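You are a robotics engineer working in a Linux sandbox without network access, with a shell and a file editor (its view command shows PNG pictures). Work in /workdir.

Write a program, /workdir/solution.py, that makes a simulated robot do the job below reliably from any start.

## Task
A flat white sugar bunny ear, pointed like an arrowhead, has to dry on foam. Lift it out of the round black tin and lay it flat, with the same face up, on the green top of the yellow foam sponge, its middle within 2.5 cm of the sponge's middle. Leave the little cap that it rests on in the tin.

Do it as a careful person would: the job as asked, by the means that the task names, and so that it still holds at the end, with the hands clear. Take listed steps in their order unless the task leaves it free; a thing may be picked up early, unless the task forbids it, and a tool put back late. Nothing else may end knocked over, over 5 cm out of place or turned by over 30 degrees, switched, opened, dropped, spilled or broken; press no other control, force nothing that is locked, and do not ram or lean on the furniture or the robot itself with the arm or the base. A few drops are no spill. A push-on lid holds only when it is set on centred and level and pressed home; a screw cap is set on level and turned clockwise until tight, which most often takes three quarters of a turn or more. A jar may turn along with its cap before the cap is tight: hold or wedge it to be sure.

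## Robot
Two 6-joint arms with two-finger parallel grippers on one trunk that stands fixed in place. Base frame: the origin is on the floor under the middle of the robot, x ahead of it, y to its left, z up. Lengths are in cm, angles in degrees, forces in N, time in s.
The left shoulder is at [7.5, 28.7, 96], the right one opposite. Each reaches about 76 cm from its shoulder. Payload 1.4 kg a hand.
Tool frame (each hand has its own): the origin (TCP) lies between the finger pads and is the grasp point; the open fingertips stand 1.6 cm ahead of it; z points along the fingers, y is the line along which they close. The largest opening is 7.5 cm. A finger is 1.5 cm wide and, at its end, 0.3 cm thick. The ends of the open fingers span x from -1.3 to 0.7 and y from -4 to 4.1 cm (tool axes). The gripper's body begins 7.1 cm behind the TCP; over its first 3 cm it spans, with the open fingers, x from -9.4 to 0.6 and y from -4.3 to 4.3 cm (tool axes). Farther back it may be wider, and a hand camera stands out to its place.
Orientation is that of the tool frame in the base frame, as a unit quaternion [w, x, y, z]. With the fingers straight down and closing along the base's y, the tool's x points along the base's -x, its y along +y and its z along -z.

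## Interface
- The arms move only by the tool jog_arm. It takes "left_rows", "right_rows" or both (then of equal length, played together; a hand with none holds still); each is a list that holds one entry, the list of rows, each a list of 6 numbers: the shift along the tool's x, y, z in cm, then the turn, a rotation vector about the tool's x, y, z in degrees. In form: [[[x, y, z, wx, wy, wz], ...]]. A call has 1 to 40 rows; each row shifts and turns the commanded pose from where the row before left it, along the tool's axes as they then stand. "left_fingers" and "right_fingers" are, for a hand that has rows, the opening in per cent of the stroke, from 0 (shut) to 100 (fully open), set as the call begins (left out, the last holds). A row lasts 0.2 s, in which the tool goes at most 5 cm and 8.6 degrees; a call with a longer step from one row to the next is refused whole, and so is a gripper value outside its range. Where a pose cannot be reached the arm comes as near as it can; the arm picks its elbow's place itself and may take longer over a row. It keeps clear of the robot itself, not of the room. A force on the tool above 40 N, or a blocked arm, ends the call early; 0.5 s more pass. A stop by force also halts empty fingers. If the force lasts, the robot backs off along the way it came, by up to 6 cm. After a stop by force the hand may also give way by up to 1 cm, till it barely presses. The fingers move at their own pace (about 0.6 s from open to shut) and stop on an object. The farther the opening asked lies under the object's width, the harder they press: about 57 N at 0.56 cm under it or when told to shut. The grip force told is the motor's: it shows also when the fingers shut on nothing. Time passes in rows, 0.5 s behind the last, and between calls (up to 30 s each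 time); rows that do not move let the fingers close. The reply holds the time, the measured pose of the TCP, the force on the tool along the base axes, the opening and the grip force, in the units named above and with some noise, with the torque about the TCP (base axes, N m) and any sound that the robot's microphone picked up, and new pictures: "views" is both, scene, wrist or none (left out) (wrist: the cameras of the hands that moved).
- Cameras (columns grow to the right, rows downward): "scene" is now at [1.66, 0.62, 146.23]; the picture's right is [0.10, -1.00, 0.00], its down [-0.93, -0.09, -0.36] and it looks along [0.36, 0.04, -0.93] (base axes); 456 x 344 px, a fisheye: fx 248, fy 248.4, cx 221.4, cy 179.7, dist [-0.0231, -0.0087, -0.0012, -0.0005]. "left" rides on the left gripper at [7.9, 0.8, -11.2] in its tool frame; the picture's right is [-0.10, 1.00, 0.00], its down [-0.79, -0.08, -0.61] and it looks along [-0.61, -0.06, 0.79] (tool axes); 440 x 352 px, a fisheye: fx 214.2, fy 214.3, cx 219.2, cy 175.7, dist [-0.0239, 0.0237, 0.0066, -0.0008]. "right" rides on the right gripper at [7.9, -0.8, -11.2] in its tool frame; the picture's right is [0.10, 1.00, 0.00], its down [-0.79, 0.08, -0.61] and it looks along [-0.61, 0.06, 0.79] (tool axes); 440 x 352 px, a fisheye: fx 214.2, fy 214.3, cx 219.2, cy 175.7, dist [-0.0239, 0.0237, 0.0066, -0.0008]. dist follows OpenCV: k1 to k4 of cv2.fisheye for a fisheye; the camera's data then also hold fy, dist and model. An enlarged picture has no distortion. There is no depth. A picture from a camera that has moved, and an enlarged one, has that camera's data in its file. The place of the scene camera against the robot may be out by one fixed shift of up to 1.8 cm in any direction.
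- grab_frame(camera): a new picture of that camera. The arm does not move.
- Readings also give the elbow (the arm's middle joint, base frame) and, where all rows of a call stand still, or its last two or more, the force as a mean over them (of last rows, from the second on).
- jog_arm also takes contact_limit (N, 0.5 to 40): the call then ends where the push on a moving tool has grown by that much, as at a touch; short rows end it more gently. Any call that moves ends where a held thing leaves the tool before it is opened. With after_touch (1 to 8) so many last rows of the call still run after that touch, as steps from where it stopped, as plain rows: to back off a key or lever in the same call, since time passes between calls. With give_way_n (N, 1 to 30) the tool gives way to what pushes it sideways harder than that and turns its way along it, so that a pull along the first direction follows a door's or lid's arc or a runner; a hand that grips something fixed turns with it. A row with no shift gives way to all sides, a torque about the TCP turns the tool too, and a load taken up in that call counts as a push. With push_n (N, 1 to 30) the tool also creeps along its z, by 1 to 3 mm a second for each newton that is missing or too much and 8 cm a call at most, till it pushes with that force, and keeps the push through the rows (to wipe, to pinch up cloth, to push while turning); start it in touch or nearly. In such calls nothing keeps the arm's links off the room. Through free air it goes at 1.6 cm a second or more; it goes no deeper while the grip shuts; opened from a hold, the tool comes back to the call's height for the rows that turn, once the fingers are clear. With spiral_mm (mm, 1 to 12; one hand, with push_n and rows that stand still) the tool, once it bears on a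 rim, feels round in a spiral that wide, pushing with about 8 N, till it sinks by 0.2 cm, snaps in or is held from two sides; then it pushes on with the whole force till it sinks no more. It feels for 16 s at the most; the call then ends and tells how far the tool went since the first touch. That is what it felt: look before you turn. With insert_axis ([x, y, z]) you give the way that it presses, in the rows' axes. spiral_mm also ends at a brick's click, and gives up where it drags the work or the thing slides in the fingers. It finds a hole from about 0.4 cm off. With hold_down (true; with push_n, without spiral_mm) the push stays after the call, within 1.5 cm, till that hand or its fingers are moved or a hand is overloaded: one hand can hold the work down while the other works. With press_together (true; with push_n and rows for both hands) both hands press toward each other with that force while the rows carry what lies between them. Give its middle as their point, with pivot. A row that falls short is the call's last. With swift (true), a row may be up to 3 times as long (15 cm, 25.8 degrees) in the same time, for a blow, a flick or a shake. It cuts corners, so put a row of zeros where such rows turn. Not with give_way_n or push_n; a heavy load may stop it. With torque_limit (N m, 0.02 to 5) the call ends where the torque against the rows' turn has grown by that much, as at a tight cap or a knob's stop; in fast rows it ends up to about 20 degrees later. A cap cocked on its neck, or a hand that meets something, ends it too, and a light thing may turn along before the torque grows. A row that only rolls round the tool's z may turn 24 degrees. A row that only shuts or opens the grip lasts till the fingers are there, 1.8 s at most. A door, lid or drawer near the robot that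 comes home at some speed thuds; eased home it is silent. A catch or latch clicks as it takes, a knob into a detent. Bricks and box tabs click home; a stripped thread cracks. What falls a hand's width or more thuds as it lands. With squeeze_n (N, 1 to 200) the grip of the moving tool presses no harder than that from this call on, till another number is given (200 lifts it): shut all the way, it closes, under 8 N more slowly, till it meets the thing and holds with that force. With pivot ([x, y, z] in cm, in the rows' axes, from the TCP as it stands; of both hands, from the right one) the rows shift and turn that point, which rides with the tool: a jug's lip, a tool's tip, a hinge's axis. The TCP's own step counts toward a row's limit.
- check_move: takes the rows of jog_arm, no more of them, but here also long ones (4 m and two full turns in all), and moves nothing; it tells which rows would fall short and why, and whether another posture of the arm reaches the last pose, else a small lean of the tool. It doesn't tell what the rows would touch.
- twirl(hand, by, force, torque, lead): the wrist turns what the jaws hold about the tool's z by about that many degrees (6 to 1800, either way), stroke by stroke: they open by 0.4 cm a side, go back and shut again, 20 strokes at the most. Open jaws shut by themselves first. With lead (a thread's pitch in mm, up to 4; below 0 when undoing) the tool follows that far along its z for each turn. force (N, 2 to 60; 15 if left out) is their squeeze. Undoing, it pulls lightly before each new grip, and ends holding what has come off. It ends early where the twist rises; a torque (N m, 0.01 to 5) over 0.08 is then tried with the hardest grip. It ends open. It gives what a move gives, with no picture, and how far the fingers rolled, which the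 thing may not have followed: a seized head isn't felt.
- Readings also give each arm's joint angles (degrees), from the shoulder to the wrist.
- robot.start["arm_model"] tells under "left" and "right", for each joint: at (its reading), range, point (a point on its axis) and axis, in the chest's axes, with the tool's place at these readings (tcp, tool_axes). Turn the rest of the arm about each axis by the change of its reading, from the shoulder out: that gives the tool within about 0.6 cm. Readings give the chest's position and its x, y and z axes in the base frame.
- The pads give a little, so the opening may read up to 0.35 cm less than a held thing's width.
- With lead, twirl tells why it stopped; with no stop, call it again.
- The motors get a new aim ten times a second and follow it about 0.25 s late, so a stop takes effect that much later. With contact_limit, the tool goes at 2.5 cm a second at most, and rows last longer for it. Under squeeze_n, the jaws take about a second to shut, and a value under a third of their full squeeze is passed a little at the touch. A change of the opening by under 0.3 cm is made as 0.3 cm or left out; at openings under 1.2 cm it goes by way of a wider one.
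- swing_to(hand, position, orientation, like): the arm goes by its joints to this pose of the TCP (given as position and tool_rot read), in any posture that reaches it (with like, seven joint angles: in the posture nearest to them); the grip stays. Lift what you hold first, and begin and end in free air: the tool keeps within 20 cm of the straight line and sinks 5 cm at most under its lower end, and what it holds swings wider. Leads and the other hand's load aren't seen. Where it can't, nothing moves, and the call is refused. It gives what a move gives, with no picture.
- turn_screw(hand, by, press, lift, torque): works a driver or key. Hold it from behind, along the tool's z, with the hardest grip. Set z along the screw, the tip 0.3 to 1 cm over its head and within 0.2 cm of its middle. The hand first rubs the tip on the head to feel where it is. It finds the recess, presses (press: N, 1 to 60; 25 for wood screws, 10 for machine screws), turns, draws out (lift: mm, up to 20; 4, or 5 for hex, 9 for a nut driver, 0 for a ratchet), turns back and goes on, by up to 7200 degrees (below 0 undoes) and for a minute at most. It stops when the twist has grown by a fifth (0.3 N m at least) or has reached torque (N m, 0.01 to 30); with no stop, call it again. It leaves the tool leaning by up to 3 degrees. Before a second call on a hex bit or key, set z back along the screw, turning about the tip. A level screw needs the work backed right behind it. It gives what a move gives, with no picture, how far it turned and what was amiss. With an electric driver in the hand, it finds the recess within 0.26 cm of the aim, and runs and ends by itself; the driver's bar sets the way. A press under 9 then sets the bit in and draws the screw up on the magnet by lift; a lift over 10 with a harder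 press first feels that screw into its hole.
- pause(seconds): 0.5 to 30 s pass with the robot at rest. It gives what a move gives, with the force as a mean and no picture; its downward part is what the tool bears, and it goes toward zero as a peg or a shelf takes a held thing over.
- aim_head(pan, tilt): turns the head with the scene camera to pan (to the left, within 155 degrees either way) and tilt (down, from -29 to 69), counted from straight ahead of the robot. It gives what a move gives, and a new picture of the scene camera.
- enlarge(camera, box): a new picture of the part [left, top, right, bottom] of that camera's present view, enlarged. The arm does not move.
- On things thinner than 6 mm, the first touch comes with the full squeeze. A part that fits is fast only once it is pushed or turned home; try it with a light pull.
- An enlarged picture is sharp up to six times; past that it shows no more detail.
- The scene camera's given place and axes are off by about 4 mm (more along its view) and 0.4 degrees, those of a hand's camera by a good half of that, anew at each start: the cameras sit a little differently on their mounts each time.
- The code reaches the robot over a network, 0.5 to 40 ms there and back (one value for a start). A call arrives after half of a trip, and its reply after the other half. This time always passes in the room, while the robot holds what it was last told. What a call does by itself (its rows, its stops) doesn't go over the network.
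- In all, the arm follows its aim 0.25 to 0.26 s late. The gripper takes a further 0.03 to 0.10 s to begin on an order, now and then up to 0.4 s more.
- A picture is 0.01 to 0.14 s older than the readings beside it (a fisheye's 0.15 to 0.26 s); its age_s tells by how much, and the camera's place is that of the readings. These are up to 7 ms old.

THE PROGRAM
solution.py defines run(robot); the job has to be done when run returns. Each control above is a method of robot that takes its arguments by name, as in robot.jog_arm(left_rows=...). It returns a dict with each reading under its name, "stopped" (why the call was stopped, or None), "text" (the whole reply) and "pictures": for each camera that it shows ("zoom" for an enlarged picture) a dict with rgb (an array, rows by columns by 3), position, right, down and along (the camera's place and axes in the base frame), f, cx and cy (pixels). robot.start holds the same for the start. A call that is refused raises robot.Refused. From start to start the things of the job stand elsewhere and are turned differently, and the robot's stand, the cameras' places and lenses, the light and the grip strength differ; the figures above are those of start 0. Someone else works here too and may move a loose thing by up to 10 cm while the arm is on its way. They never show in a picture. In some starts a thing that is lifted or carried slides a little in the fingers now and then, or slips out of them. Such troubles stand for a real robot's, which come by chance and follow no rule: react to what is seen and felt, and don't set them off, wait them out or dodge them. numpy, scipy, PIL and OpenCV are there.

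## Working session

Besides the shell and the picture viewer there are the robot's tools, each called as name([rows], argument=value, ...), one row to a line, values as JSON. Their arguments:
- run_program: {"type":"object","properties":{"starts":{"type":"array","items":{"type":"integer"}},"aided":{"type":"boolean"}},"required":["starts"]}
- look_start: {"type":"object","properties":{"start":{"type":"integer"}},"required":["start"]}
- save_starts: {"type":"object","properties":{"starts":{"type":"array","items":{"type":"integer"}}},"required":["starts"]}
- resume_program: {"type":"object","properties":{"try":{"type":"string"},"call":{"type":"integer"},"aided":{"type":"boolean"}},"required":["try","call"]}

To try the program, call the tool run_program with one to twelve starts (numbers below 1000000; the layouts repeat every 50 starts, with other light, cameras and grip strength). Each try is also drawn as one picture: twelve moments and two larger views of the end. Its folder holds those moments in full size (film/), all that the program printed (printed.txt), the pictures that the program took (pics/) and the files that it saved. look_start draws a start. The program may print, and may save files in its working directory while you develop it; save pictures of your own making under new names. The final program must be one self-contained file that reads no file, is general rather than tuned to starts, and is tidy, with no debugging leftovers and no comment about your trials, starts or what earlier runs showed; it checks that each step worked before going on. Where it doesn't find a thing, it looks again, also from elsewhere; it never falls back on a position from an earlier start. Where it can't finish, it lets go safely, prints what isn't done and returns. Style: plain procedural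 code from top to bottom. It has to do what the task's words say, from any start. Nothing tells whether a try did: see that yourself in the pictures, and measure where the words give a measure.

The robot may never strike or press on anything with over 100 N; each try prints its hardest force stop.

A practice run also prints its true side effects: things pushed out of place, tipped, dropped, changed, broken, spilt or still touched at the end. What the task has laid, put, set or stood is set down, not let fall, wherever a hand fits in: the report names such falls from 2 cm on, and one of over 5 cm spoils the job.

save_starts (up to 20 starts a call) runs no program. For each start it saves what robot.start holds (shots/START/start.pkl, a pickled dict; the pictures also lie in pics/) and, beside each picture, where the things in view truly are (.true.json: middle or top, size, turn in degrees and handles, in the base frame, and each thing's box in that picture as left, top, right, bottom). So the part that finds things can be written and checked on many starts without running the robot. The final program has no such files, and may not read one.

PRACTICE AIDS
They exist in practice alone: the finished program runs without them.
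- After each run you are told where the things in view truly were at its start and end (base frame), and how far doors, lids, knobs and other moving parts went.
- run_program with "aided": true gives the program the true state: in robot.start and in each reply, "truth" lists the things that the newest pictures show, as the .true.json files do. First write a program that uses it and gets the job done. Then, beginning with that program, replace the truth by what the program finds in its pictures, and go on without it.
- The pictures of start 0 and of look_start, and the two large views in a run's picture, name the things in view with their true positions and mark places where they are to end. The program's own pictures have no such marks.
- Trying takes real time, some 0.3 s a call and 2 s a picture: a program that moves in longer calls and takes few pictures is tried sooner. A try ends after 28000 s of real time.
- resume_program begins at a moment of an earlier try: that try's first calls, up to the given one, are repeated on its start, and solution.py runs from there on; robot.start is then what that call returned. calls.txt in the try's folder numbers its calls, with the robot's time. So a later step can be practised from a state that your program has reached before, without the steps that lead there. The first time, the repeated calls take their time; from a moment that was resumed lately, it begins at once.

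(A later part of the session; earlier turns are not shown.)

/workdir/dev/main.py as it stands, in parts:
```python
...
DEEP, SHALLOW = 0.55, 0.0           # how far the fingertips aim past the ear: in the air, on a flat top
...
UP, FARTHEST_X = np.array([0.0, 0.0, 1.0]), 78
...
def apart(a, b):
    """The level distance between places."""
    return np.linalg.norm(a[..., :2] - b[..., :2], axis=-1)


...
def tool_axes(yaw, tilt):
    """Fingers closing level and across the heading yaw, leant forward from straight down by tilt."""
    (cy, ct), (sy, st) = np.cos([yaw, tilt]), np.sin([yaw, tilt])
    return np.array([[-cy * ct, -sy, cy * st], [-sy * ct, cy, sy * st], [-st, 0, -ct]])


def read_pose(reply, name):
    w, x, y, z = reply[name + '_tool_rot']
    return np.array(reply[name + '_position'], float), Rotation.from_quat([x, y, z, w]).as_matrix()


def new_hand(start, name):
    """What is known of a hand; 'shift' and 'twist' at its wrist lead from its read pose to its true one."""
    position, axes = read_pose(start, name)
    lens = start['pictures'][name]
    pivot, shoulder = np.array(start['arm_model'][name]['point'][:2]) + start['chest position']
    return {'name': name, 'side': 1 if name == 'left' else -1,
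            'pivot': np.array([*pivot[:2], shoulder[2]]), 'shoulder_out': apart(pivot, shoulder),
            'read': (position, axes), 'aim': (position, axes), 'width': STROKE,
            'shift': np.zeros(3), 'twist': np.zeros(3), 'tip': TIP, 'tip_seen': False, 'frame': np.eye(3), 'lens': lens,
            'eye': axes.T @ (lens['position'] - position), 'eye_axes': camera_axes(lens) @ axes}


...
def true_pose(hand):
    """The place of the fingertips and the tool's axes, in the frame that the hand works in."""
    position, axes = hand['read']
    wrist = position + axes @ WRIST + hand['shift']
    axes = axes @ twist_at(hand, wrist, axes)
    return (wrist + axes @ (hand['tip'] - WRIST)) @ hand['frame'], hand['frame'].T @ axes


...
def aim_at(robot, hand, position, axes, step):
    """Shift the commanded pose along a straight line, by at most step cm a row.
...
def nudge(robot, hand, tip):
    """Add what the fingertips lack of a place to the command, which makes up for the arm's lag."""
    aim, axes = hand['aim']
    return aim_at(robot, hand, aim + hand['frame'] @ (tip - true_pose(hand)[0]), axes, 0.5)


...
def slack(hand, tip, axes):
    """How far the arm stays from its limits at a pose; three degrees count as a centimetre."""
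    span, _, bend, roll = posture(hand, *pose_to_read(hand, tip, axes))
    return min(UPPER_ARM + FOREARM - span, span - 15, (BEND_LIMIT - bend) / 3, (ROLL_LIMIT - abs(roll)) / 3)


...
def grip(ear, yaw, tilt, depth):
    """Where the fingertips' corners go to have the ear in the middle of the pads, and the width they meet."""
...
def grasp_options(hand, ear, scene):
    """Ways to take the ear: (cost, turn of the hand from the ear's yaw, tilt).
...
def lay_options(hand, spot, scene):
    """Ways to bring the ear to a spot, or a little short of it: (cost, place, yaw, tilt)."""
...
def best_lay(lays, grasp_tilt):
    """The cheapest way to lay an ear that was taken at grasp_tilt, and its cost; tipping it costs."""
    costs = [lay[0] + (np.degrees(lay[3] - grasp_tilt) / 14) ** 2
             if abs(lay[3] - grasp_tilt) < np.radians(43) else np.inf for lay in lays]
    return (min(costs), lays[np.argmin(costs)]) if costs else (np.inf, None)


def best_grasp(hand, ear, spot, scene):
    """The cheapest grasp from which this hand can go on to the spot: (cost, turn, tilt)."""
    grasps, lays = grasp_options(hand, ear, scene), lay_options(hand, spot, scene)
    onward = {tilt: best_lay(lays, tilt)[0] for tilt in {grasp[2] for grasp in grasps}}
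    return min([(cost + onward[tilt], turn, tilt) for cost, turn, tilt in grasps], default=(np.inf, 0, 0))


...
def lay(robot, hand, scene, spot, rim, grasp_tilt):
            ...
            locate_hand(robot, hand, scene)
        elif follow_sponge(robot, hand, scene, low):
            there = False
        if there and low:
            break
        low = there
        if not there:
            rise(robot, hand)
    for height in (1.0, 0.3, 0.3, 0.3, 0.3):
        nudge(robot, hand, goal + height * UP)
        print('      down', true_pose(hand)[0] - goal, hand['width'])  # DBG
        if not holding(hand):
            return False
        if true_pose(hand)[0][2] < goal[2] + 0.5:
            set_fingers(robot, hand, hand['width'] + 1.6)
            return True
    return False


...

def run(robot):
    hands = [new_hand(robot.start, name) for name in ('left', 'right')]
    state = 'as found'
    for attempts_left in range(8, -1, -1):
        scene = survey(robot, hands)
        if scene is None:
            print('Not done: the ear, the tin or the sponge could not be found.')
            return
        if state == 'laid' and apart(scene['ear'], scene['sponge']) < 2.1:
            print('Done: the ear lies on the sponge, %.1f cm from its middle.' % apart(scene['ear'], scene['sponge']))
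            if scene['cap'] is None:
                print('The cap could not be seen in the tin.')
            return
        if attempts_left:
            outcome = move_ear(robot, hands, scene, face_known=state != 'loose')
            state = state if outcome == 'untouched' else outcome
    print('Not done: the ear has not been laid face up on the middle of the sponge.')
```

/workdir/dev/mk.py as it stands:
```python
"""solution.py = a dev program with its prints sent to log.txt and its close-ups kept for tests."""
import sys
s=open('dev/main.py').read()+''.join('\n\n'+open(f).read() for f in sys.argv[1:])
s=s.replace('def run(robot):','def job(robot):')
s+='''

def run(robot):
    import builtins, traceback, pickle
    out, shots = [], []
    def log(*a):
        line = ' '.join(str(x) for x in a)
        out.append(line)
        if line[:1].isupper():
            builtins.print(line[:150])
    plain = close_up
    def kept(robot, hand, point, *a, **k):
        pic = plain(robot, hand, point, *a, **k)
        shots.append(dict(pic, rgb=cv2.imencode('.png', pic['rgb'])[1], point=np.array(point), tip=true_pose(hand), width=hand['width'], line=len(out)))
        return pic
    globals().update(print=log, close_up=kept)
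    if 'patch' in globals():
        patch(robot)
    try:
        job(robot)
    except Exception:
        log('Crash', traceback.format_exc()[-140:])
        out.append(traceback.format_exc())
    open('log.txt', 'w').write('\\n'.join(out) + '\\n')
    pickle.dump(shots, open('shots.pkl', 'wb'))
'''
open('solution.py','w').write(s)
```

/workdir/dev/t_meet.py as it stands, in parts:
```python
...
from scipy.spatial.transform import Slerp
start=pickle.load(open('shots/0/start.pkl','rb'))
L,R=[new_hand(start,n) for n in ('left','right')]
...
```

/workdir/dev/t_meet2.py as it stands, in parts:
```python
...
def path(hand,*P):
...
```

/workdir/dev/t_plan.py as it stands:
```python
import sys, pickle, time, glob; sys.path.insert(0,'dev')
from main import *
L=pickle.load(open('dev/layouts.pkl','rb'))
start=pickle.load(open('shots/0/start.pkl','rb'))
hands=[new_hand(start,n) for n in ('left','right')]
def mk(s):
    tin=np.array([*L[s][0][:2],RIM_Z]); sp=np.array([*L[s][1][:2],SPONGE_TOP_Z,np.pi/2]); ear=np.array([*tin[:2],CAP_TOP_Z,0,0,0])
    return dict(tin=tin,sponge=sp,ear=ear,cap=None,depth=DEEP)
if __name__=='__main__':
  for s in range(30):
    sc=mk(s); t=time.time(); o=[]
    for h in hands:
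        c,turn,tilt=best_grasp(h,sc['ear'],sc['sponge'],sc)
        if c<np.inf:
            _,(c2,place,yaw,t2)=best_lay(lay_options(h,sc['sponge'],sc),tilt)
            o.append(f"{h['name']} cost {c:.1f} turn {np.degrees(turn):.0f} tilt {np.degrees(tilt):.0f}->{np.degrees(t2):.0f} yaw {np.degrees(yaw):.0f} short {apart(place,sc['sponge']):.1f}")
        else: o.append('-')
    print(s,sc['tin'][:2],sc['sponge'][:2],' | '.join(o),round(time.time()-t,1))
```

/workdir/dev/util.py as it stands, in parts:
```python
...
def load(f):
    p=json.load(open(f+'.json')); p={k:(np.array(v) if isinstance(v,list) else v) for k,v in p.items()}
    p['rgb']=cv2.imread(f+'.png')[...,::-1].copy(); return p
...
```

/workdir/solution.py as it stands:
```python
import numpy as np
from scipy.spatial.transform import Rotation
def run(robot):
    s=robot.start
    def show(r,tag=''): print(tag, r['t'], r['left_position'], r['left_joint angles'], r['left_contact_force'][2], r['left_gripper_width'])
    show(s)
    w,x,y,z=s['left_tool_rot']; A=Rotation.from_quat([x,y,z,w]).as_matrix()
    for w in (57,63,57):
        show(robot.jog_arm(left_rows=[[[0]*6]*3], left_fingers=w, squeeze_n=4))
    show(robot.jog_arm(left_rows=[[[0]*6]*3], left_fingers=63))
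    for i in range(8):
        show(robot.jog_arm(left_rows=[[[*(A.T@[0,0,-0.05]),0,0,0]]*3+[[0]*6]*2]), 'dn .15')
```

```bash
cd /workdir && cat > dev/t_plan2.py <<'E'
import sys; sys.path.insert(0,'dev')
from t_plan import *
from multiprocessing import Pool
def one(s):
    sc=mk(s); o=[]
    for h in hands:
        G=grasp_options(h,sc['ear'],sc); lays=lay_options(h,sc['sponge'],sc)
        on={t:best_lay(lays,t) for t in {g[2] for g in G}}
        c,g,turn,tilt=min([(c+0.5*on[t][0],c,tu,t) for c,tu,t in G],default=(np.inf,0,0,0))
        if c<np.inf:
            c2,(_,place,yaw,t2)=on[tilt]
            tip,_=grip(sc['ear'],turn,tilt,DEEP)
            o.append(f"{h['name'][0]} g{g:5.1f} l{c2:5.1f} turn {np.degrees(turn):3.0f} tilt {np.degrees(tilt):.0f}->{np.degrees(t2):.0f} sl {slack(h,tip,tool_axes(turn,tilt)):4.1f}/{slack(h,place,tool_axes(yaw,t2)):4.1f} short {apart(place,sc['sponge']):.1f}")
        else: o.append('-')
    return f"{s:2d} {sc['tin'][:2]} {sc['sponge'][:2]} "+' | '.join(o)
if __name__=='__main__':
    print('\n'.join(Pool(4).map(one,range(30))))
E
python dev/t_plan2.py
```

```text
 0 [ 51. -15.] [48.7 18.1] l g 15.9 l  0.2 turn 286 tilt 42->41 sl  1.7/14.8 short 0.0 | r g  1.1 l  2.1 turn  90 tilt 25->41 sl  7.5/ 2.0 short 0.0
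 1 [ 46.  -14.2] [47.8 19.2] l g  8.6 l  0.1 turn 286 tilt 30->29 sl  1.6/17.5 short 0.0 | r g  0.9 l  2.2 turn  90 tilt 25->41 sl 12.2/ 1.8 short 0.0
 2 [38.6 -7. ] [40.8 19.5] l g  0.8 l  0.1 turn 270 tilt 20->20 sl  7.2/16.6 short 0.0 | r g  0.7 l  1.4 turn  90 tilt 22->32 sl 16.2/ 1.9 short 0.0
 3 [ 51.  -16.9] [51.3  2.6] l g 17.6 l  0.2 turn 294 tilt 42->41 sl  1.3/13.3 short 0.0 | r g  0.8 l  0.9 turn  90 tilt 20->23 sl  7.3/ 2.4 short 0.0
 4 [ 56.  -16.9] [58.5  0. ] - | r g  1.2 l  2.2 turn  90 tilt 20->32 sl  2.5/ 1.9 short 0.0
 5 [ 55.5 -12. ] [50.3 22.9] l g 18.2 l  0.2 turn 294 tilt 45->44 sl  1.6/14.1 short 0.0 | r g  1.5 l  4.8 turn  90 tilt 25->50 sl  2.5/ 0.9 short 0.0
 6 [ 56. -14.] [57.  14.3] - | r g  1.5 l  3.7 turn  90 tilt 25->47 sl  2.4/ 1.2 short 0.0
 7 [ 51.  -12.9] [59.5 20.4] l g 12.8 l  0.2 turn 286 tilt 38->38 sl  1.3/10.6 short 0.0 | r g  1.1 l 12.3 turn  90 tilt 25->59 sl  7.1/ 0.3 short 0.8
 8 [51.  -2.5] [53.5 23. ] l g  2.1 l  0.2 turn 270 tilt 25->26 sl  1.5/11.4 short 0.0 | r g  1.5 l  7.0 turn  90 tilt 25->56 sl  3.8/ 0.9 short 0.0
 9 [46.4 -7. ] [45.7 27.3] l g  1.4 l  0.1 turn 270 tilt 22->23 sl  2.2/18.1 short 0.0 | r g  1.0 l  5.4 turn  90 tilt 25->53 sl  9.7/ 1.3 short 0.0
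10 [ 51.  -12.1] [47.8 10.8] l g 12.3 l  0.1 turn 286 tilt 38->38 sl  1.8/17.8 short 0.0 | r g  1.0 l  1.0 turn  90 tilt 22->29 sl  6.6/ 2.6 short 0.0
11 [41.8 -7. ] [50.9 24.8] l g  1.1 l  0.2 turn 270 tilt 22->23 sl  5.7/12.8 short 0.0 | r g  0.9 l  6.6 turn  90 tilt 25->56 sl 13.9/ 1.2 short 0.0
12 [ 50.4 -12. ] [51.9 22.1] l g 10.6 l  0.2 turn 294 tilt 32->32 sl  1.2/15.6 short 0.0 | r g  1.1 l  5.2 turn  90 tilt 25->53 sl  7.4/ 1.6 short 0.0
13 [ 51.  -12.5] [53.7  3.6] l g 12.5 l  0.4 turn 286 tilt 38->38 sl  1.6/10.4 short 0.0 | r g  0.9 l  2.0 turn  90 tilt 20->26 sl  6.3/ 1.3 short 0.0
14 [51.  -7.6] [52.4 20. ] l g  7.4 l  0.2 turn 294 tilt 28->29 sl  1.5/13.3 short 0.0 | r g  1.3 l  4.2 turn  90 tilt 25->50 sl  5.6/ 1.7 short 0.0
15 [ 51.  -23.6] [55.3  2.7] - | r g  0.8 l  1.2 turn  90 tilt 20->29 sl  8.1/ 1.8 short 0.0
16 [ 46.  -15.7] [38.4  2.1] l g  9.7 l  0.1 turn 294 tilt 32->32 sl  1.9/17.3 short 0.0 | r g  0.6 l  0.3 turn  90 tilt 18->17 sl 11.6/ 9.7 short 0.0
17 [45.2 -7. ] [50.4 27.9] l g  1.2 l  0.2 turn 270 tilt 20->20 sl  2.3/12.2 short 0.0 | r g  1.0 l 10.2 turn  90 tilt 25->59 sl 10.8/ 0.8 short 0.8
18 [ 49.1 -12. ] [43.  18.8] l g  9.6 l  0.2 turn 294 tilt 32->32 sl  2.2/13.3 short 0.0 | r g  0.9 l  1.6 turn  90 tilt 22->35 sl  8.4/ 2.5 short 0.0
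19 [ 51.  -14.6] [47.9 21.7] l g 15.0 l  0.2 turn 294 tilt 38->38 sl  0.9/14.6 short 0.0 | r g  1.1 l  3.3 turn  90 tilt 25->44 sl  7.4/ 1.0 short 0.0
20 [ 56.  -17.3] [54.7 14.7] - | r g  1.5 l  2.9 turn  90 tilt 25->44 sl  2.9/ 1.5 short 0.0
21 [ 48.2 -17. ] [48.5  9.7] l g 13.8 l  0.2 turn 294 tilt 38->38 sl  1.4/17.7 short 0.0 | r g  0.7 l  1.2 turn  90 tilt 20->26 sl 10.1/ 1.5 short 0.0
22 [ 51.  -14.1] [48.9 14.8] l g 14.0 l  0.1 turn 294 tilt 38->38 sl  1.3/17.3 short 0.0 | r g  1.0 l  1.7 turn  90 tilt 22->35 sl  7.0/ 1.7 short 0.0
23 [51.  -4.1] [58.4 12.4] l g  3.2 l  0.7 turn 278 tilt 25->29 sl  1.4/ 5.7 short 0.0 | r g  1.5 l  5.5 turn  90 tilt 25->47 sl  4.4/ 0.8 short 0.0
24 [51.  -7.1] [52.4 13.2] l g  6.7 l  0.2 turn 286 tilt 28->29 sl  1.3/11.5 short 0.0 | r g  1.4 l  2.3 turn  90 tilt 25->38 sl  5.5/ 1.2 short 0.0
25 [ 40. -12.] [35.5  9. ] l g  1.2 l  0.2 turn 270 tilt 20->20 sl  2.6/16.4 short 0.0 | r g  0.6 l  0.4 turn  90 tilt 18->20 sl 16.0/ 7.8 short 0.0
26 [56.  -8.8] [60.7  9.9] l g 16.8 l  0.3 turn 294 tilt 42->44 sl  2.1/ 9.2 short 0.0 | r g  2.5 l  4.8 turn  90 tilt 25->50 sl  1.3/ 1.6 short 0.0
27 [49.4 -7. ] [49.9 10.3] l g  3.7 l  0.4 turn 278 tilt 25->26 sl  1.2/11.3 short 0.0 | r g  1.0 l  1.7 turn  90 tilt 22->29 sl  6.5/ 1.4 short 0.0
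28 [ 51.  -23.5] [57.1  5.5] - | r g  0.9 l  1.8 turn  90 tilt 22->35 sl  8.1/ 1.5 short 0.0
29 [ 43. -12.] [40.9 11. ] l g  1.6 l  0.1 turn 270 tilt 25->26 sl  2.2/17.1 short 0.0 | r g  0.6 l  0.7 turn  90 tilt 20->26 sl 13.7/ 5.7 short 0.0
```

```bash
cd /workdir && python - <<'E'
s=open('dev/main.py').read()
def rep(a,b,n=1):
    global s
    assert s.count(a)==n,(a,s.count(a))
    s=s.replace(a,b)
rep("onward = {tilt: best_lay(lays, tilt)[0] for","onward = {tilt: best_lay(lays, tilt)[0] / 2 for")
open('dev/main.py','w').write(s)
s=s.replace('def run(robot):','def job(robot):')
s+='''
def run(robot):
    import pickle
    st = robot.start
    pos, axes = read_pose(st, 'right')
    hand = {'name':'right','aim':(pos,axes),'read':(pos,axes),'pivot':np.array(%r),'shoulder_out':%r}
    aim_at(robot, hand, pos-2.5*UP, axes, 0.5)
    print(hand['read'][0])
    goal = np.array([41,-23,pos[2]-2.5])
    aim_at(robot, hand, goal, axes, 4.0)
    print(hand['read'][0])
    aim_at(robot, hand, pos-2.5*UP, axes, 4.0)
    print(hand['read'][0])
'''
import sys,pickle
sys.path.insert(0,'dev')
import main as A
h=A.new_hand(pickle.load(open('shots/0/start.pkl','rb')),'right')
open('solution.py','w').write(s.replace('np.array(%r)','np.array(%r)'%h['pivot'].tolist()).replace("'shoulder_out':%r","'shoulder_out':%r"%float(h['shoulder_out'])))
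E
```

```text
(no output)
```

resume_program(try="runs/025_start26", call=42, aided=true)

```text
start 26: the program ran to its end; ended at 62 s after 3 calls; force stops 0; side effects: none; picture: runs/032_start26/film.png
truly, at the start (base frame, cm): sugar bunny ear middle [56.0, -8.8, 77.7], turned 0.0 degrees; sponge middle [60.7, 9.9, 77.6]; cake tin middle [56.0, -8.8, 79.7], turned -90.0 degrees
truly, at the end (base frame, cm): sugar bunny ear middle [60.6, 10.2, 79.4], turned -46.0 degrees; sponge middle [60.6, 9.8, 77.6]; cake tin middle [56.0, -8.8, 79.7], turned -90.0 degrees; tub lid middle [76.5, 14.7, 76.4], turned -90.0 degrees; ramekin middle [72.5, -6.3, 78.3], turned -90.0 degrees; golden syrup bottle middle [83.0, -11.8, 84.3], turned -70.0 degrees; golden syrup bottle flip lid middle [83.0, -11.8, 93.1], turned to -0.0 degrees (shut 0.0, open 150.0); frosting tub middle [89.4, 25.4, 80.6], turned -90.0 degrees; plain cupcake in a yellow case middle [84.1, -26.9, 80.2]
truly, parts that move: golden syrup bottle flip lid turns from 0 (shut) to 150 (open) degrees: -0 at the start, -0 to -0 on the way, -0 at the end
[58.42  7.05 85.47]
[ 40.87 -23.14  87.16]
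[58.95  7.4  86.25]
```

```bash
cd /workdir && python - <<'E'
s=open('dev/main.py').read()
def rep(a,b,n=1):
    global s
    assert s.count(a)==n,(a,s.count(a))
    s=s.replace(a,b)
rep('''    for height in (1.0, 0.3, 0.3, 0.3, 0.3):
        nudge(robot, hand, goal + height * UP)
''','''    for height in (1.7, 0.9, 0.3, 0.3, 0.3, 0.3):
        nudge(robot, hand, np.r_[goal[:2], min(goal[2] + height, true_pose(hand)[0][2])])
''')
open('dev/main.py','w').write(s)
E
python dev/mk.py
```

```text
(no output)
```

run_program(starts=[7,26,57,76,107,126,55,6,4,73], aided=true)

```text
start 7: the program ran to its end; ended at 68 s after 48 calls; force stops 0; side effects: none; picture: runs/033_start7/film.png
truly, at the start (base frame, cm): sugar bunny ear middle [51.0, -12.9, 77.7], turned 0.0 degrees; sponge middle [59.5, 20.4, 77.6]; cake tin middle [51.0, -12.9, 79.7], turned -90.0 degrees; lid middle [51.0, -12.9, 76.9], turned -90.0 degrees
truly, at the end (base frame, cm): sugar bunny ear middle [58.7, 19.8, 79.4], turned -43.0 degrees; sponge middle [59.4, 20.4, 77.6]
truly, parts that move: golden syrup bottle flip lid turns from 0 (shut) to 150 (open) degrees: -0 at the start, -0 to -0 on the way, -0 at the end
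Done: the ear lies on the sponge, 0.7 cm from its middle.

start 26: the program ran to its end; ended at 100 s after 75 calls; force stops 0; side effects: cake tin was pushed out of place; picture: runs/033_start26/film.png
truly, at the start (base frame, cm): sugar bunny ear middle [56.0, -8.8, 77.7], turned 0.0 degrees; sponge middle [60.7, 9.9, 77.6]; cake tin middle [56.0, -8.8, 79.7], turned -90.0 degrees
truly, at the end (base frame, cm): sugar bunny ear middle [59.4, 9.2, 79.4], turned -65.0 degrees; sponge middle [60.6, 9.8, 77.6]
truly, parts that move: golden syrup bottle flip lid turns from 0 (shut) to 150 (open) degrees: -0 at the start, -0 to -0 on the way, -0 at the end
The right hand stopped early: out of reach
Done: the ear lies on the sponge, 1.2 cm from its middle.

start 57: the program ran to its end; ended at 93 s after 56 calls; force stops 0; side effects: none; picture: runs/033_start57/film.png
truly, at the start (base frame, cm): sugar bunny ear middle [51.0, -12.9, 77.7], turned 0.0 degrees; sponge middle [59.5, 20.4, 77.6]; cake tin middle [51.0, -12.9, 79.7], turned -90.0 degrees
truly, at the end (base frame, cm): sugar bunny ear middle [59.0, 20.1, 79.4], turned -47.0 degrees; sponge middle [59.5, 20.4, 77.6]
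truly, parts that move: golden syrup bottle flip lid turns from 0 (shut) to 150 (open) degrees: -0 at the start, -0 to -0 on the way, -0 at the end
Done: the ear lies on the sponge, 0.4 cm from its middle.

start 76: the program ran to its end; ended at 66 s after 47 calls; force stops 0; side effects: none; picture: runs/033_start76/film.png
truly, at the start (base frame, cm): sugar bunny ear middle [56.0, -8.8, 77.7], turned 0.0 degrees; sponge middle [60.7, 9.9, 77.6]; cake tin middle [56.0, -8.8, 79.7], turned -90.0 degrees
truly, at the end (base frame, cm): sugar bunny ear middle [58.8, 8.6, 79.4], turned -44.0 degrees; sponge middle [60.7, 9.7, 77.6]
truly, parts that move: golden syrup bottle flip lid turns from 0 (shut) to 150 (open) degrees: -0 at the start, -0 to -0 on the way, -0 at the end
Done: the ear lies on the sponge, 2.0 cm from its middle.

start 107: the program ran to its end; ended at 73 s after 57 calls; force stops 0; side effects: none; picture: runs/033_start107/film.png
truly, at the start (base frame, cm): sugar bunny ear middle [51.0, -12.9, 77.7], turned 0.0 degrees; sponge middle [59.5, 20.4, 77.6]; cake tin middle [51.0, -12.9, 79.7], turned -90.0 degrees; lid middle [51.0, -12.9, 76.9], turned -90.0 degrees
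truly, at the end (base frame, cm): sugar bunny ear middle [58.7, 19.5, 79.4], turned -54.0 degrees; sponge middle [59.1, 20.0, 77.6]
truly, parts that move: golden syrup bottle flip lid turns from 0 (shut) to 150 (open) degrees: -0 at the start, -0 to -0 on the way, -0 at the end
Done: the ear lies on the sponge, 0.3 cm from its middle.

start 126: the program ran to its end; ended at 130 s after 104 calls; force stops 0; side effects: none; picture: runs/033_start126/film.png
truly, at the start (base frame, cm): sugar bunny ear middle [56.0, -8.8, 77.7], turned 0.0 degrees; sponge middle [60.7, 9.9, 77.6]; cake tin middle [56.0, -8.8, 79.7], turned -90.0 degrees
truly, at the end (base frame, cm): sugar bunny ear middle [60.5, 9.9, 79.4], turned -20.0 degrees; sponge middle [60.7, 9.9, 77.6]
truly, parts that move: golden syrup bottle flip lid turns from 0 (shut) to 150 (open) degrees: -0 at the start, -0 to -0 on the way, -0 at the end
Done: the ear lies on the sponge, 0.1 cm from its middle.

start 55: the program ran to its end; ended at 76 s after 58 calls; force stops 0; side effects: none; picture: runs/033_start55/film.png
truly, at the start (base frame, cm): sugar bunny ear middle [55.5, -12.0, 77.7], turned 0.0 degrees; sponge middle [50.3, 22.9, 77.6]
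truly, at the end (base frame, cm): sugar bunny ear middle [49.8, 22.7, 79.4], turned -31.0 degrees; sponge middle [50.1, 22.7, 77.6]
truly, parts that move: golden syrup bottle flip lid turns from 0 (shut) to 150 (open) degrees: -0 at the start, -0 to -0 on the way, -0 at the end
Done: the ear lies on the sponge, 0.1 cm from its middle.

start 6: the program ran to its end; ended at 67 s after 57 calls; force stops 0; side effects: none; picture: runs/033_start6/film.png
truly, at the start (base frame, cm): sugar bunny ear middle [56.0, -14.0, 77.7], turned 0.0 degrees; sponge middle [57.0, 14.3, 77.6]; cake tin middle [56.0, -14.0, 79.7], turned -90.0 degrees
truly, at the end (base frame, cm): sugar bunny ear middle [56.9, 14.4, 79.4], turned -49.0 degrees; sponge middle [57.0, 14.3, 77.6]
truly, parts that move: golden syrup bottle flip lid turns from 0 (shut) to 150 (open) degrees: -0 at the start, -0 to -0 on the way, -0 at the end
Done: the ear lies on the sponge, 0.4 cm from its middle.

start 4: the program ran to its end; ended at 65 s after 48 calls; force stops 0; side effects: none; picture: runs/033_start4/film.png
truly, at the start (base frame, cm): sugar bunny ear middle [56.0, -16.9, 77.7], turned 0.0 degrees; sponge middle [58.5, 0.0, 77.6]; cake tin middle [56.0, -16.9, 79.7], turned -90.0 degrees
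truly, at the end (base frame, cm): sugar bunny ear middle [58.3, 0.1, 79.4], turned -60.0 degrees; sponge middle [58.5, 0.0, 77.6]
truly, parts that move: golden syrup bottle flip lid turns from 0 (shut) to 150 (open) degrees: -0 at the start, -0 to -0 on the way, -0 at the end
Done: the ear lies on the sponge, 0.2 cm from its middle.

start 73: the program ran to its end; ended at 67 s after 51 calls; force stops 0; side effects: none; picture: runs/033_start73/film.png
truly, at the start (base frame, cm): sugar bunny ear middle [51.0, -4.1, 77.7], turned 0.0 degrees; sponge middle [58.4, 12.4, 77.6]; cake tin middle [51.0, -4.1, 79.7], turned -90.0 degrees
truly, at the end (base frame, cm): sugar bunny ear middle [58.0, 12.6, 79.4], turned 72.0 degrees; sponge middle [58.4, 12.4, 77.6]
truly, parts that move: golden syrup bottle flip lid turns from 0 (shut) to 150 (open) degrees: -0 at the start, -0 to -0 on the way, -0 at the end
Done: the ear lies on the sponge, 0.2 cm from its middle.
```

```bash
cd /workdir && cat runs/033_start26/log.txt | cut -c1-330; echo -----; grep -v "pink\|tin score\|cap area" runs/033_start76/log.txt | cut -c1-200
```

```text
      tin score 0.53 0.19
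      cap area 0.7 r 0.95 [55.22 -8.18 77.5 ]
      ear scores [1.   1.   0.   1.   1.   0.32]
   scene tin [55.88 -8.96 83.5 ] sponge [60.54  9.57 79.2   1.89] ear [56.11 -8.92 77.5   6.31  0.    0.  ] None
      located left 91 [-0.28  0.13  0.06] [-0.62 -1.82 -0.33] tip [26.69 46.58 99.93]
      located right 90 [-1.57 -0.41  0.29] [-1.49 -5.9  -0.47] tip [ 27.47 -47.36 100.38]
   plan [60.54  9.57 79.2   1.89] [17.38  9.29]
      tips right 0 68 [ 0.58 -0.02  1.53]
      located right 39 [-1.69 -0.18  0.14] [-0.73 -5.18 -1.01] tip [ 51.91 -11.09  89.33]
   approach 89.0 [56.23 -8.75 77.29  6.28  0.    0.  ] 1.0
      pink 0.36
   grasp right 9.16 [66. 25.]
   approach 88.0 [56.16 -8.9  77.5   6.28  0.    0.  ] 1.0
      pink 0.36
   approach 83.5 [56.16 -8.83 77.48  6.28 -0.    0.  ] 1.0
      pink 0.37
   approach 80.5 [56.29 -8.85 77.59  6.28  0.    0.01] 1.0
      pink 0.37
      see [56.89 -8.63 77.56  6.27  0.    0.01] 1.0 w 4.59 tip-ear [-0.69 -0.57  0.9 ]
      see [56.68 -8.69 77.55  6.27  0.    0.01] 1.0 w 4.59 tip-ear [-0.8  -0.56  0.4 ]
      see [56.36 -8.66 75.95  6.2  -0.01  0.  ] 0.74 w 4.59 tip-ear [-0.35 -0.45  0.26]
The right hand stopped early: out of reach
       ['t: 35.0', "right hand out of reach, approached as far as the arm can: row 7 (row 7: the arm can't take that pose from this posture; short by 0.4 cm and 0.0 degrees)", "right joints allow a turn about the tool's z of: [0.0, -70.0]"] [20.2, 80.8, 0.0, 17.7, 68.6, 73.0, -43.5] tip [56.79 -8.64 77.09] slack 0.05335499557297
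      tin score 0.5 0.22
      cap area 0.7 r 0.92 [ 49.7 -11.6  77.5]
      ear scores [1.   1.   0.39 1.   1.   0.  ]
   scene tin [ 50.72 -12.92  83.5 ] sponge [60.55  9.54 79.2   1.89] ear [ 50.63 -12.32  77.5    6.38   0.     0.  ] None
      located left 89 [-0.21  0.15  0.15] [-0.81 -1.75 -0.51] tip [26.8  46.27 99.99]
      located right 86 [-1.55 -0.49  0.29] [-1.48 -5.91 -0.36] tip [ 27.81 -45.48 100.2 ]
   plan [60.55  9.54 79.2   1.89] [11.88  4.81]
      located right 37 [-1.76 -0.29 -0.02] [-0.83 -5.2  -1.5 ] tip [ 48.53 -13.72  89.47]
   approach 89.0 [ 50.59 -12.25  77.38   6.37   0.     0.  ] 1.0
      pink 0.34
   grasp right 4.81 [90. 25.]
   approach 88.0 [ 50.7  -12.32  77.51   6.37   0.     0.  ] 1.0
      pink 0.34
   approach 83.5 [ 50.64 -12.42  77.47   6.36   0.     0.  ] 1.0
      pink 0.34
   approach 80.5 [ 50.62 -12.31  77.46   6.36   0.     0.01] 1.0
      pink 0.34
      see [ 50.56 -12.27  77.44   6.35   0.     0.01] 1.0 w 4.59 tip-ear [ 0.1  -0.51  1.06]
      see [ 50.61 -12.27  77.43   6.34   0.01   0.01] 1.0 w 4.59 tip-ear [ 0.03 -0.54 -0.07]
      see [ 50.57 -12.22  77.47   6.34   0.01   0.02] 1.0 w 4.59 tip-ear [ 0.05 -0.51 -0.61]
      see [ 50.6  -12.22  77.44   6.34   0.     0.01] 1.0 w 3.39 tip-ear [ 0.03 -0.51 -0.8 ]
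   lifted 3.39
   risen 3.39 [ 50.05 -12.81  86.84]
   lay 5.83 [60.55  9.54 79.2 ] [20.92 53.  ]
      located right 250 [-1.96 -0.4   0.33] [-0.52 -5.01  1.4 ] tip [57.93  7.82 87.77]
      sponge [60.06  9.35 79.2   1.91] w 3.39
   lay 6.17 [60.55  9.54 79.2 ] [20.92 53.  ]
      located right 230 [-2.14 -0.52  0.46] [-0.51 -5.17  1.41] tip [59.74  9.11 83.49]
      sponge [59.85  9.3  79.2   1.89] w 3.39
      down [0.04 0.14 1.3 ] 3.39
      down [-0.35 -0.21  0.44] 3.39
      tin score 0.5 0.23
      cap area 7.3 r 1.64 [ 50.04 -12.41  77.5 ]
      ear scores [0.38 1.   0.99 0.61 0.99 1.  ]
   scene tin [ 50.72 -12.92  83.5 ] sponge [60.48  9.46 79.2   1.92] ear [59.5   8.84 79.2   5.12  0.    0.  ] None
      located left 90 [-0.34  0.18  0.1 ] [-0.66 -1.92 -0.38] tip [26.82 46.25 99.98]
      located right 99 [-1.46 -0.42  0.35] [-1.31 -5.83 -0.25] tip [ 27.7  -45.54 100.58]
Done: the ear lies on the sponge, 1.2 cm from its middle.
-----
      ear scores [1.   1.   0.39 1.   1.   0.  ]
   scene tin [54.8  -8.72 83.5 ] sponge [59.31  9.84 79.2   1.89] ear [54.91 -8.71 77.5   6.28  0.    0.  ] None
      located left 141 [-1.58  0.16 -0.42] [-0.1  -1.89 -0.57] tip [25.59 46.12 99.33]
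      located right 67 [-3.59 -0.35  1.12] [-1.71 -5.69 -1.02] tip [ 24.87 -46.96 101.14]
   plan [59.31  9.84 79.2   1.89] [17.62 10.94]
      tips right 0 68 [ 0.09 -0.08  1.98]
      located right 61 [-3.3  -0.68  0.48] [-0.85 -5.03 -1.59] tip [ 51.25 -11.39  88.85]
   approach 89.0 [54.99 -8.63 77.44  6.28  0.    0.  ] 1.0
   grasp right 9.3 [66. 25.]
   approach 88.0 [54.98 -8.65 77.52  6.28  0.    0.  ] 1.0
   approach 83.5 [54.95 -8.68 77.51  6.28  0.    0.  ] 1.0
   approach 80.5 [55.09 -8.59 77.47  6.27  0.    0.  ] 1.0
      see [55.35 -8.47 77.32  6.26  0.    0.  ] 1.0 w 4.61 tip-ear [-0.29 -0.4   1.  ]
      see [55.83 -8.32 77.63  6.27  0.    0.01] 0.85 w 4.61 tip-ear [-0.67 -0.48 -0.46]
      see None 0 w 4.61 tip-ear [-0.56 -0.35 -2.35]
      see None 0 w 3.04 tip-ear [ 0.48  0.09 -0.72]
   lifted 3.01
   risen 3.01 [52.56 -9.77 85.47]
   lay 7.15 [59.31  9.84 79.2 ] [21.79 56.  ]
      located right 162 [-3.91 -0.37  0.22] [-0.85 -5.15  0.62] tip [57.73  9.31 87.25]
      sponge [58.89  9.69 79.2   1.91] w 3.01
   lay 6.93 [59.31  9.84 79.2 ] [21.79 53.  ]
      located right 137 [-4.26 -0.44  0.73] [-0.88 -6.27  0.81] tip [59.13  9.97 83.52]
      sponge [58.14  9.39 79.2   1.89] w 3.01
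      down [-0.34 -0.16  0.4 ] 3.01
      ear scores [0.46 1.   0.92 0.51 0.82 0.88]
   scene tin [ 53.84 -11.    83.5 ] sponge [59.43  9.64 79.2   1.92] ear [57.8   8.53 79.2   5.51  0.    0.  ] None
      located left 180 [-1.62  0.17 -0.39] [-0.23 -1.99 -0.75] tip [26.87 46.06 99.93]
      located right 103 [-3.66 -0.48  0.98] [-1.98 -5.98 -0.98] tip [ 27.59 -45.66 100.2 ]
Done: the ear lies on the sponge, 2.0 cm from its middle.
```

```bash
cd /workdir && grep -v "pink\|tin score\|cap area" runs/033_start126/log.txt | cut -c1-200; echo ----;  grep -v "pink\|tin score\|cap area" runs/033_start57/log.txt | cut -c1-200
```

```text
      ear scores [1.   1.   0.32 0.97 0.97 0.25]
   scene tin [54.56 -7.88 83.5 ] sponge [59.34 10.83 79.2   1.89] ear [54.87 -7.8  77.5   6.31  0.    0.  ] None
      located left 113 [-2.13  1.24  0.36] [-0.34 -2.56 -0.69] tip [ 25.09  48.02 100.42]
      located right 57 [-3.01  0.16  0.44] [-1.99 -6.01 -1.07] tip [ 25.79 -46.67 100.78]
   plan [59.34 10.83 79.2   1.89] [18.15 10.67]
      tips right 0 68 [0.67 0.27 1.68]
      located right 32 [-2.92  0.55  0.38] [-0.79 -5.39 -1.85] tip [ 51.21 -10.07  89.32]
   approach 89.0 [54.92 -7.73 77.48  6.29  0.    0.  ] 1.0
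   grasp right 10.38 [66.  27.5]
   approach 88.0 [54.92 -7.91 77.51  6.29 -0.    0.  ] 1.0
   approach 83.5 [54.95 -7.81 77.48  6.28  0.    0.  ] 1.0
   approach 80.5 [54.93 -7.71 77.47  6.28  0.    0.01] 1.0
      see [55.08 -7.56 77.51  6.28  0.    0.01] 1.0 w 4.6 tip-ear [-0.5  -0.48  0.59]
      see [55.27 -7.52 77.55  6.28  0.    0.01] 0.86 w 4.6 tip-ear [-0.22 -0.27  0.44]
      see [55.22 -7.52 77.51  6.27  0.    0.01] 0.9 w 4.6 tip-ear [ 0.06 -0.15  0.3 ]
      see [55.08 -7.59 77.46  6.28  0.    0.01] 0.86 w 4.6 tip-ear [ 0.12 -0.13 -0.3 ]
      see None 0 w 4.6 tip-ear [-0.11 -0.2  -0.83]
      see None 0 w 3.09 tip-ear [-0.25 -0.17 -0.99]
   lifted 3.09
   risen 3.09 [51.78 -9.1  85.99]
   lay 6.01 [59.34 10.83 79.2 ] [22.43 53.  ]
      located right 200 [-3.37  0.46  0.49] [-0.84 -5.44  0.61] tip [57.05  9.12 87.24]
      sponge [58.75 10.68 79.2   1.93] w 3.09
   lay 6.21 [59.34 10.83 79.2 ] [22.43 56.  ]
      located right 128 [-3.42  0.34  0.6 ] [-0.92 -5.47  0.69] tip [58.84 10.2  82.39]
      sponge [66.62 39.61 79.2   1.22] w 3.09
   lay 1.96 [48.56 15.04 76.  ] [46.61 41.  ]
      located right 292 [-3.08  0.66  0.38] [-0.5  -5.29 -0.52] tip [47.3  12.77 85.4 ]
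   lay 1.94 [48.56 15.04 76.  ] [46.61 41.  ]
      located right 156 [-3.14  0.55  0.42] [-0.49 -5.35 -0.6 ] tip [48.61 14.27 79.19]
      down [-0.4  -0.1   1.36] 3.09
      down [0.21 0.36 1.08] 3.09
      down [0.06 0.22 0.45] 3.09
      ear scores [0.42 0.79 0.65 0.6  1.   1.  ]
   scene tin [54.68 -8.   83.5 ] sponge [59.44 10.83 79.2   1.89] ear [48.54 14.88 76.    5.93  0.    0.  ] None
      located left 133 [-2.    1.3   0.37] [-0.43 -2.6  -0.8 ] tip [ 26.81  46.48 100.06]
      located right 105 [-2.99  0.23  0.51] [-1.78 -6.26 -0.98] tip [ 27.68 -45.86 100.18]
   plan [59.44 10.83 79.2   1.89] [ 1.59 15.8 ]
      tips left 0 68 [ 0.6  -0.13  1.66]
      located left 565 [-1.93  0.69  0.35] [-1.79 -2.62 -0.93] tip [48.14 15.29 89.34]
   approach 89.0 [48.65 14.87 75.84  5.92  0.    0.  ] 1.0
   grasp left 1.54 [ 0.  17.5]
   approach 88.0 [48.57 15.08 76.07  5.92  0.    0.  ] 1.0
   approach 82.0 [48.57 14.83 75.98  5.92  0.    0.  ] 1.0
   approach 79.0 [48.42 14.9  76.13  5.91 -0.    0.  ] 1.0
      see [48.6  14.79 75.93  5.92  0.01 -0.  ] 1.0 w 3.51 tip-ear [-0.67  0.39  1.61]
      see [48.57 14.74 75.94  5.92  0.01  0.  ] 1.0 w 3.51 tip-ear [-0.76  0.42  0.41]
      see [48.56 14.67 75.94  5.92  0.01 -0.  ] 1.0 w 3.51 tip-ear [-0.79  0.43  0.09]
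      see [48.53 14.59 75.91  5.92  0.01 -0.  ] 1.0 w 3.48 tip-ear [-0.79  0.43  0.1 ]
      see [48.55 14.59 75.91  5.92  0.01  0.  ] 1.0 w 3.48 tip-ear [-0.8   0.44  0.1 ]
      see [48.5  14.54 75.93  5.92  0.01  0.  ] 0.97 w 2.05 tip-ear [-0.32  0.12  0.09]
   lifted 2.05
   risen 2.05 [48.15 14.78 86.06]
   lay 1.53 [59.44 10.83 79.2 ] [-19.73  29.  ]
      located left 399 [-2.02  0.52  0.38] [-1.65 -2.39 -0.59] tip [56.68 11.76 87.39]
      sponge [59.41 11.   79.2   1.9 ] w 2.05
   lay 1.52 [59.44 10.83 79.2 ] [-19.73  29.  ]
      located left 398 [-2.02  0.45  0.36] [-1.59 -2.35 -0.53] tip [58.17 11.21 82.37]
      sponge [59.39 10.99 79.2   1.89] w 2.05
      down [ 0.28 -0.22  1.96] 2.05
      down [-0.06 -0.05  0.65] 2.05
      down [ 0.06 -0.    0.5 ] 2.05
      down [ 0.06 -0.01  0.4 ] 2.05
      ear scores [0.33 1.   0.97 0.61 1.   0.97]
   scene tin [54.68 -8.   83.5 ] sponge [59.45 10.81 79.2   1.89] ear [59.49 10.84 79.2   5.93  0.    0.  ] None
      located left 137 [-1.96  1.18  0.32] [-0.44 -2.6  -0.54] tip [ 27.34  46.91 100.  ]
      located right 113 [-2.91 -0.03  0.53] [-1.93 -6.07 -0.91] tip [ 27.26 -46.07 100.13]
Done: the ear lies on the sponge, 0.1 cm from its middle.
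----
      ear scores [1.   1.   0.   0.96 0.99 0.47]
   scene tin [ 51.2  -13.52  83.5 ] sponge [59.58 19.98 79.2   2.34] ear [ 51.58 -13.42  77.5    6.31   0.     0.  ] None
      located left 122 [ 0.94 -0.42 -0.33] [ 1.96  3.36 -1.9 ] tip [27.04 44.39 99.4 ]
      located right 91 [ 0.09 -0.69  0.55] [-1.54 -0.76 -1.17] tip [ 27.66 -46.71 100.58]
   plan [59.58 19.98 79.2   2.34] [12.17  8.2 ]
      tips right 0 68 [ 0.58 -0.05  1.84]
      located right 56 [ 0.54 -1.08  0.43] [-0.41 -0.44 -1.25] tip [ 51.98 -14.75  89.24]
   approach 89.0 [ 51.61 -13.47  77.72   6.29   0.    -0.  ] 1.0
   grasp right 7.03 [90. 25.]
   approach 88.0 [ 51.6  -13.43  77.58   6.29   0.     0.  ] 1.0
   approach 83.5 [ 51.59 -13.42  77.52   6.29   0.     0.01] 1.0
   approach 80.5 [ 51.55 -13.33  77.4    6.29   0.     0.  ] 1.0
      see [ 51.58 -13.39  77.48   6.28   0.01   0.01] 1.0 w 4.81 tip-ear [ 0.01 -0.55  0.7 ]
      see [ 51.57 -13.38  77.52   6.27   0.01   0.01] 1.0 w 4.81 tip-ear [-0.02 -0.48 -0.21]
      see [ 51.58 -13.4   77.5    6.27   0.01   0.01] 1.0 w 4.81 tip-ear [ 0.11 -0.42 -0.53]
      see [ 51.55 -13.37  77.5    6.26   0.01   0.01] 1.0 w 3.41 tip-ear [ 0.01 -0.47 -0.86]
   lifted 3.41
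   risen 3.41 [ 51.59 -14.07  86.34]
   lay 12.03 [58.99 19.44 79.2 ] [43.01 59.  ]
      located right 168 [ 0.29 -0.97 -0.36] [-0.66  0.12 -2.16] tip [56.91 17.67 87.05]
      sponge None w 3.41
      ear scores [0.53 0.49 0.   0.44 0.62 0.42]
   scene tin [ 51.2  -13.52  83.5 ] sponge [59.56 19.97 79.2   2.34] ear None None
   lay 12.18 [58.98 19.42 79.2 ] [43.01 59.  ]
      located right 157 [ 0.24 -0.92 -0.34] [-0.48  0.11 -2.13] tip [57.2  17.62 87.6 ]
      sponge None w 3.41
   lay 12.25 [58.98 19.42 79.2 ] [43.01 59.  ]
      located right 126 [ 0.24 -0.87 -0.41] [-0.63  0.14 -2.17] tip [58.49 18.95 82.25]
      sponge None w 3.41
      down [0.01 0.04 1.74] 3.41
      down [0.09 0.1  0.7 ] 3.41
      down [0.12 0.12 0.05] 3.41
      ear scores [0.44 1.   0.89 0.56 0.89 0.9 ]
   scene tin [ 51.2  -13.52  83.5 ] sponge [59.54 20.02 79.2   2.36] ear [59.31 19.72 79.2   5.47  0.    0.  ] None
      located left 123 [ 0.94 -0.28 -0.54] [ 2.3   3.49 -1.82] tip [27.02 45.91 99.67]
      located right 103 [ 0.17 -0.89  0.5 ] [-1.72 -0.66 -1.24] tip [ 27.37 -45.68 101.11]
Done: the ear lies on the sponge, 0.4 cm from its middle.
```

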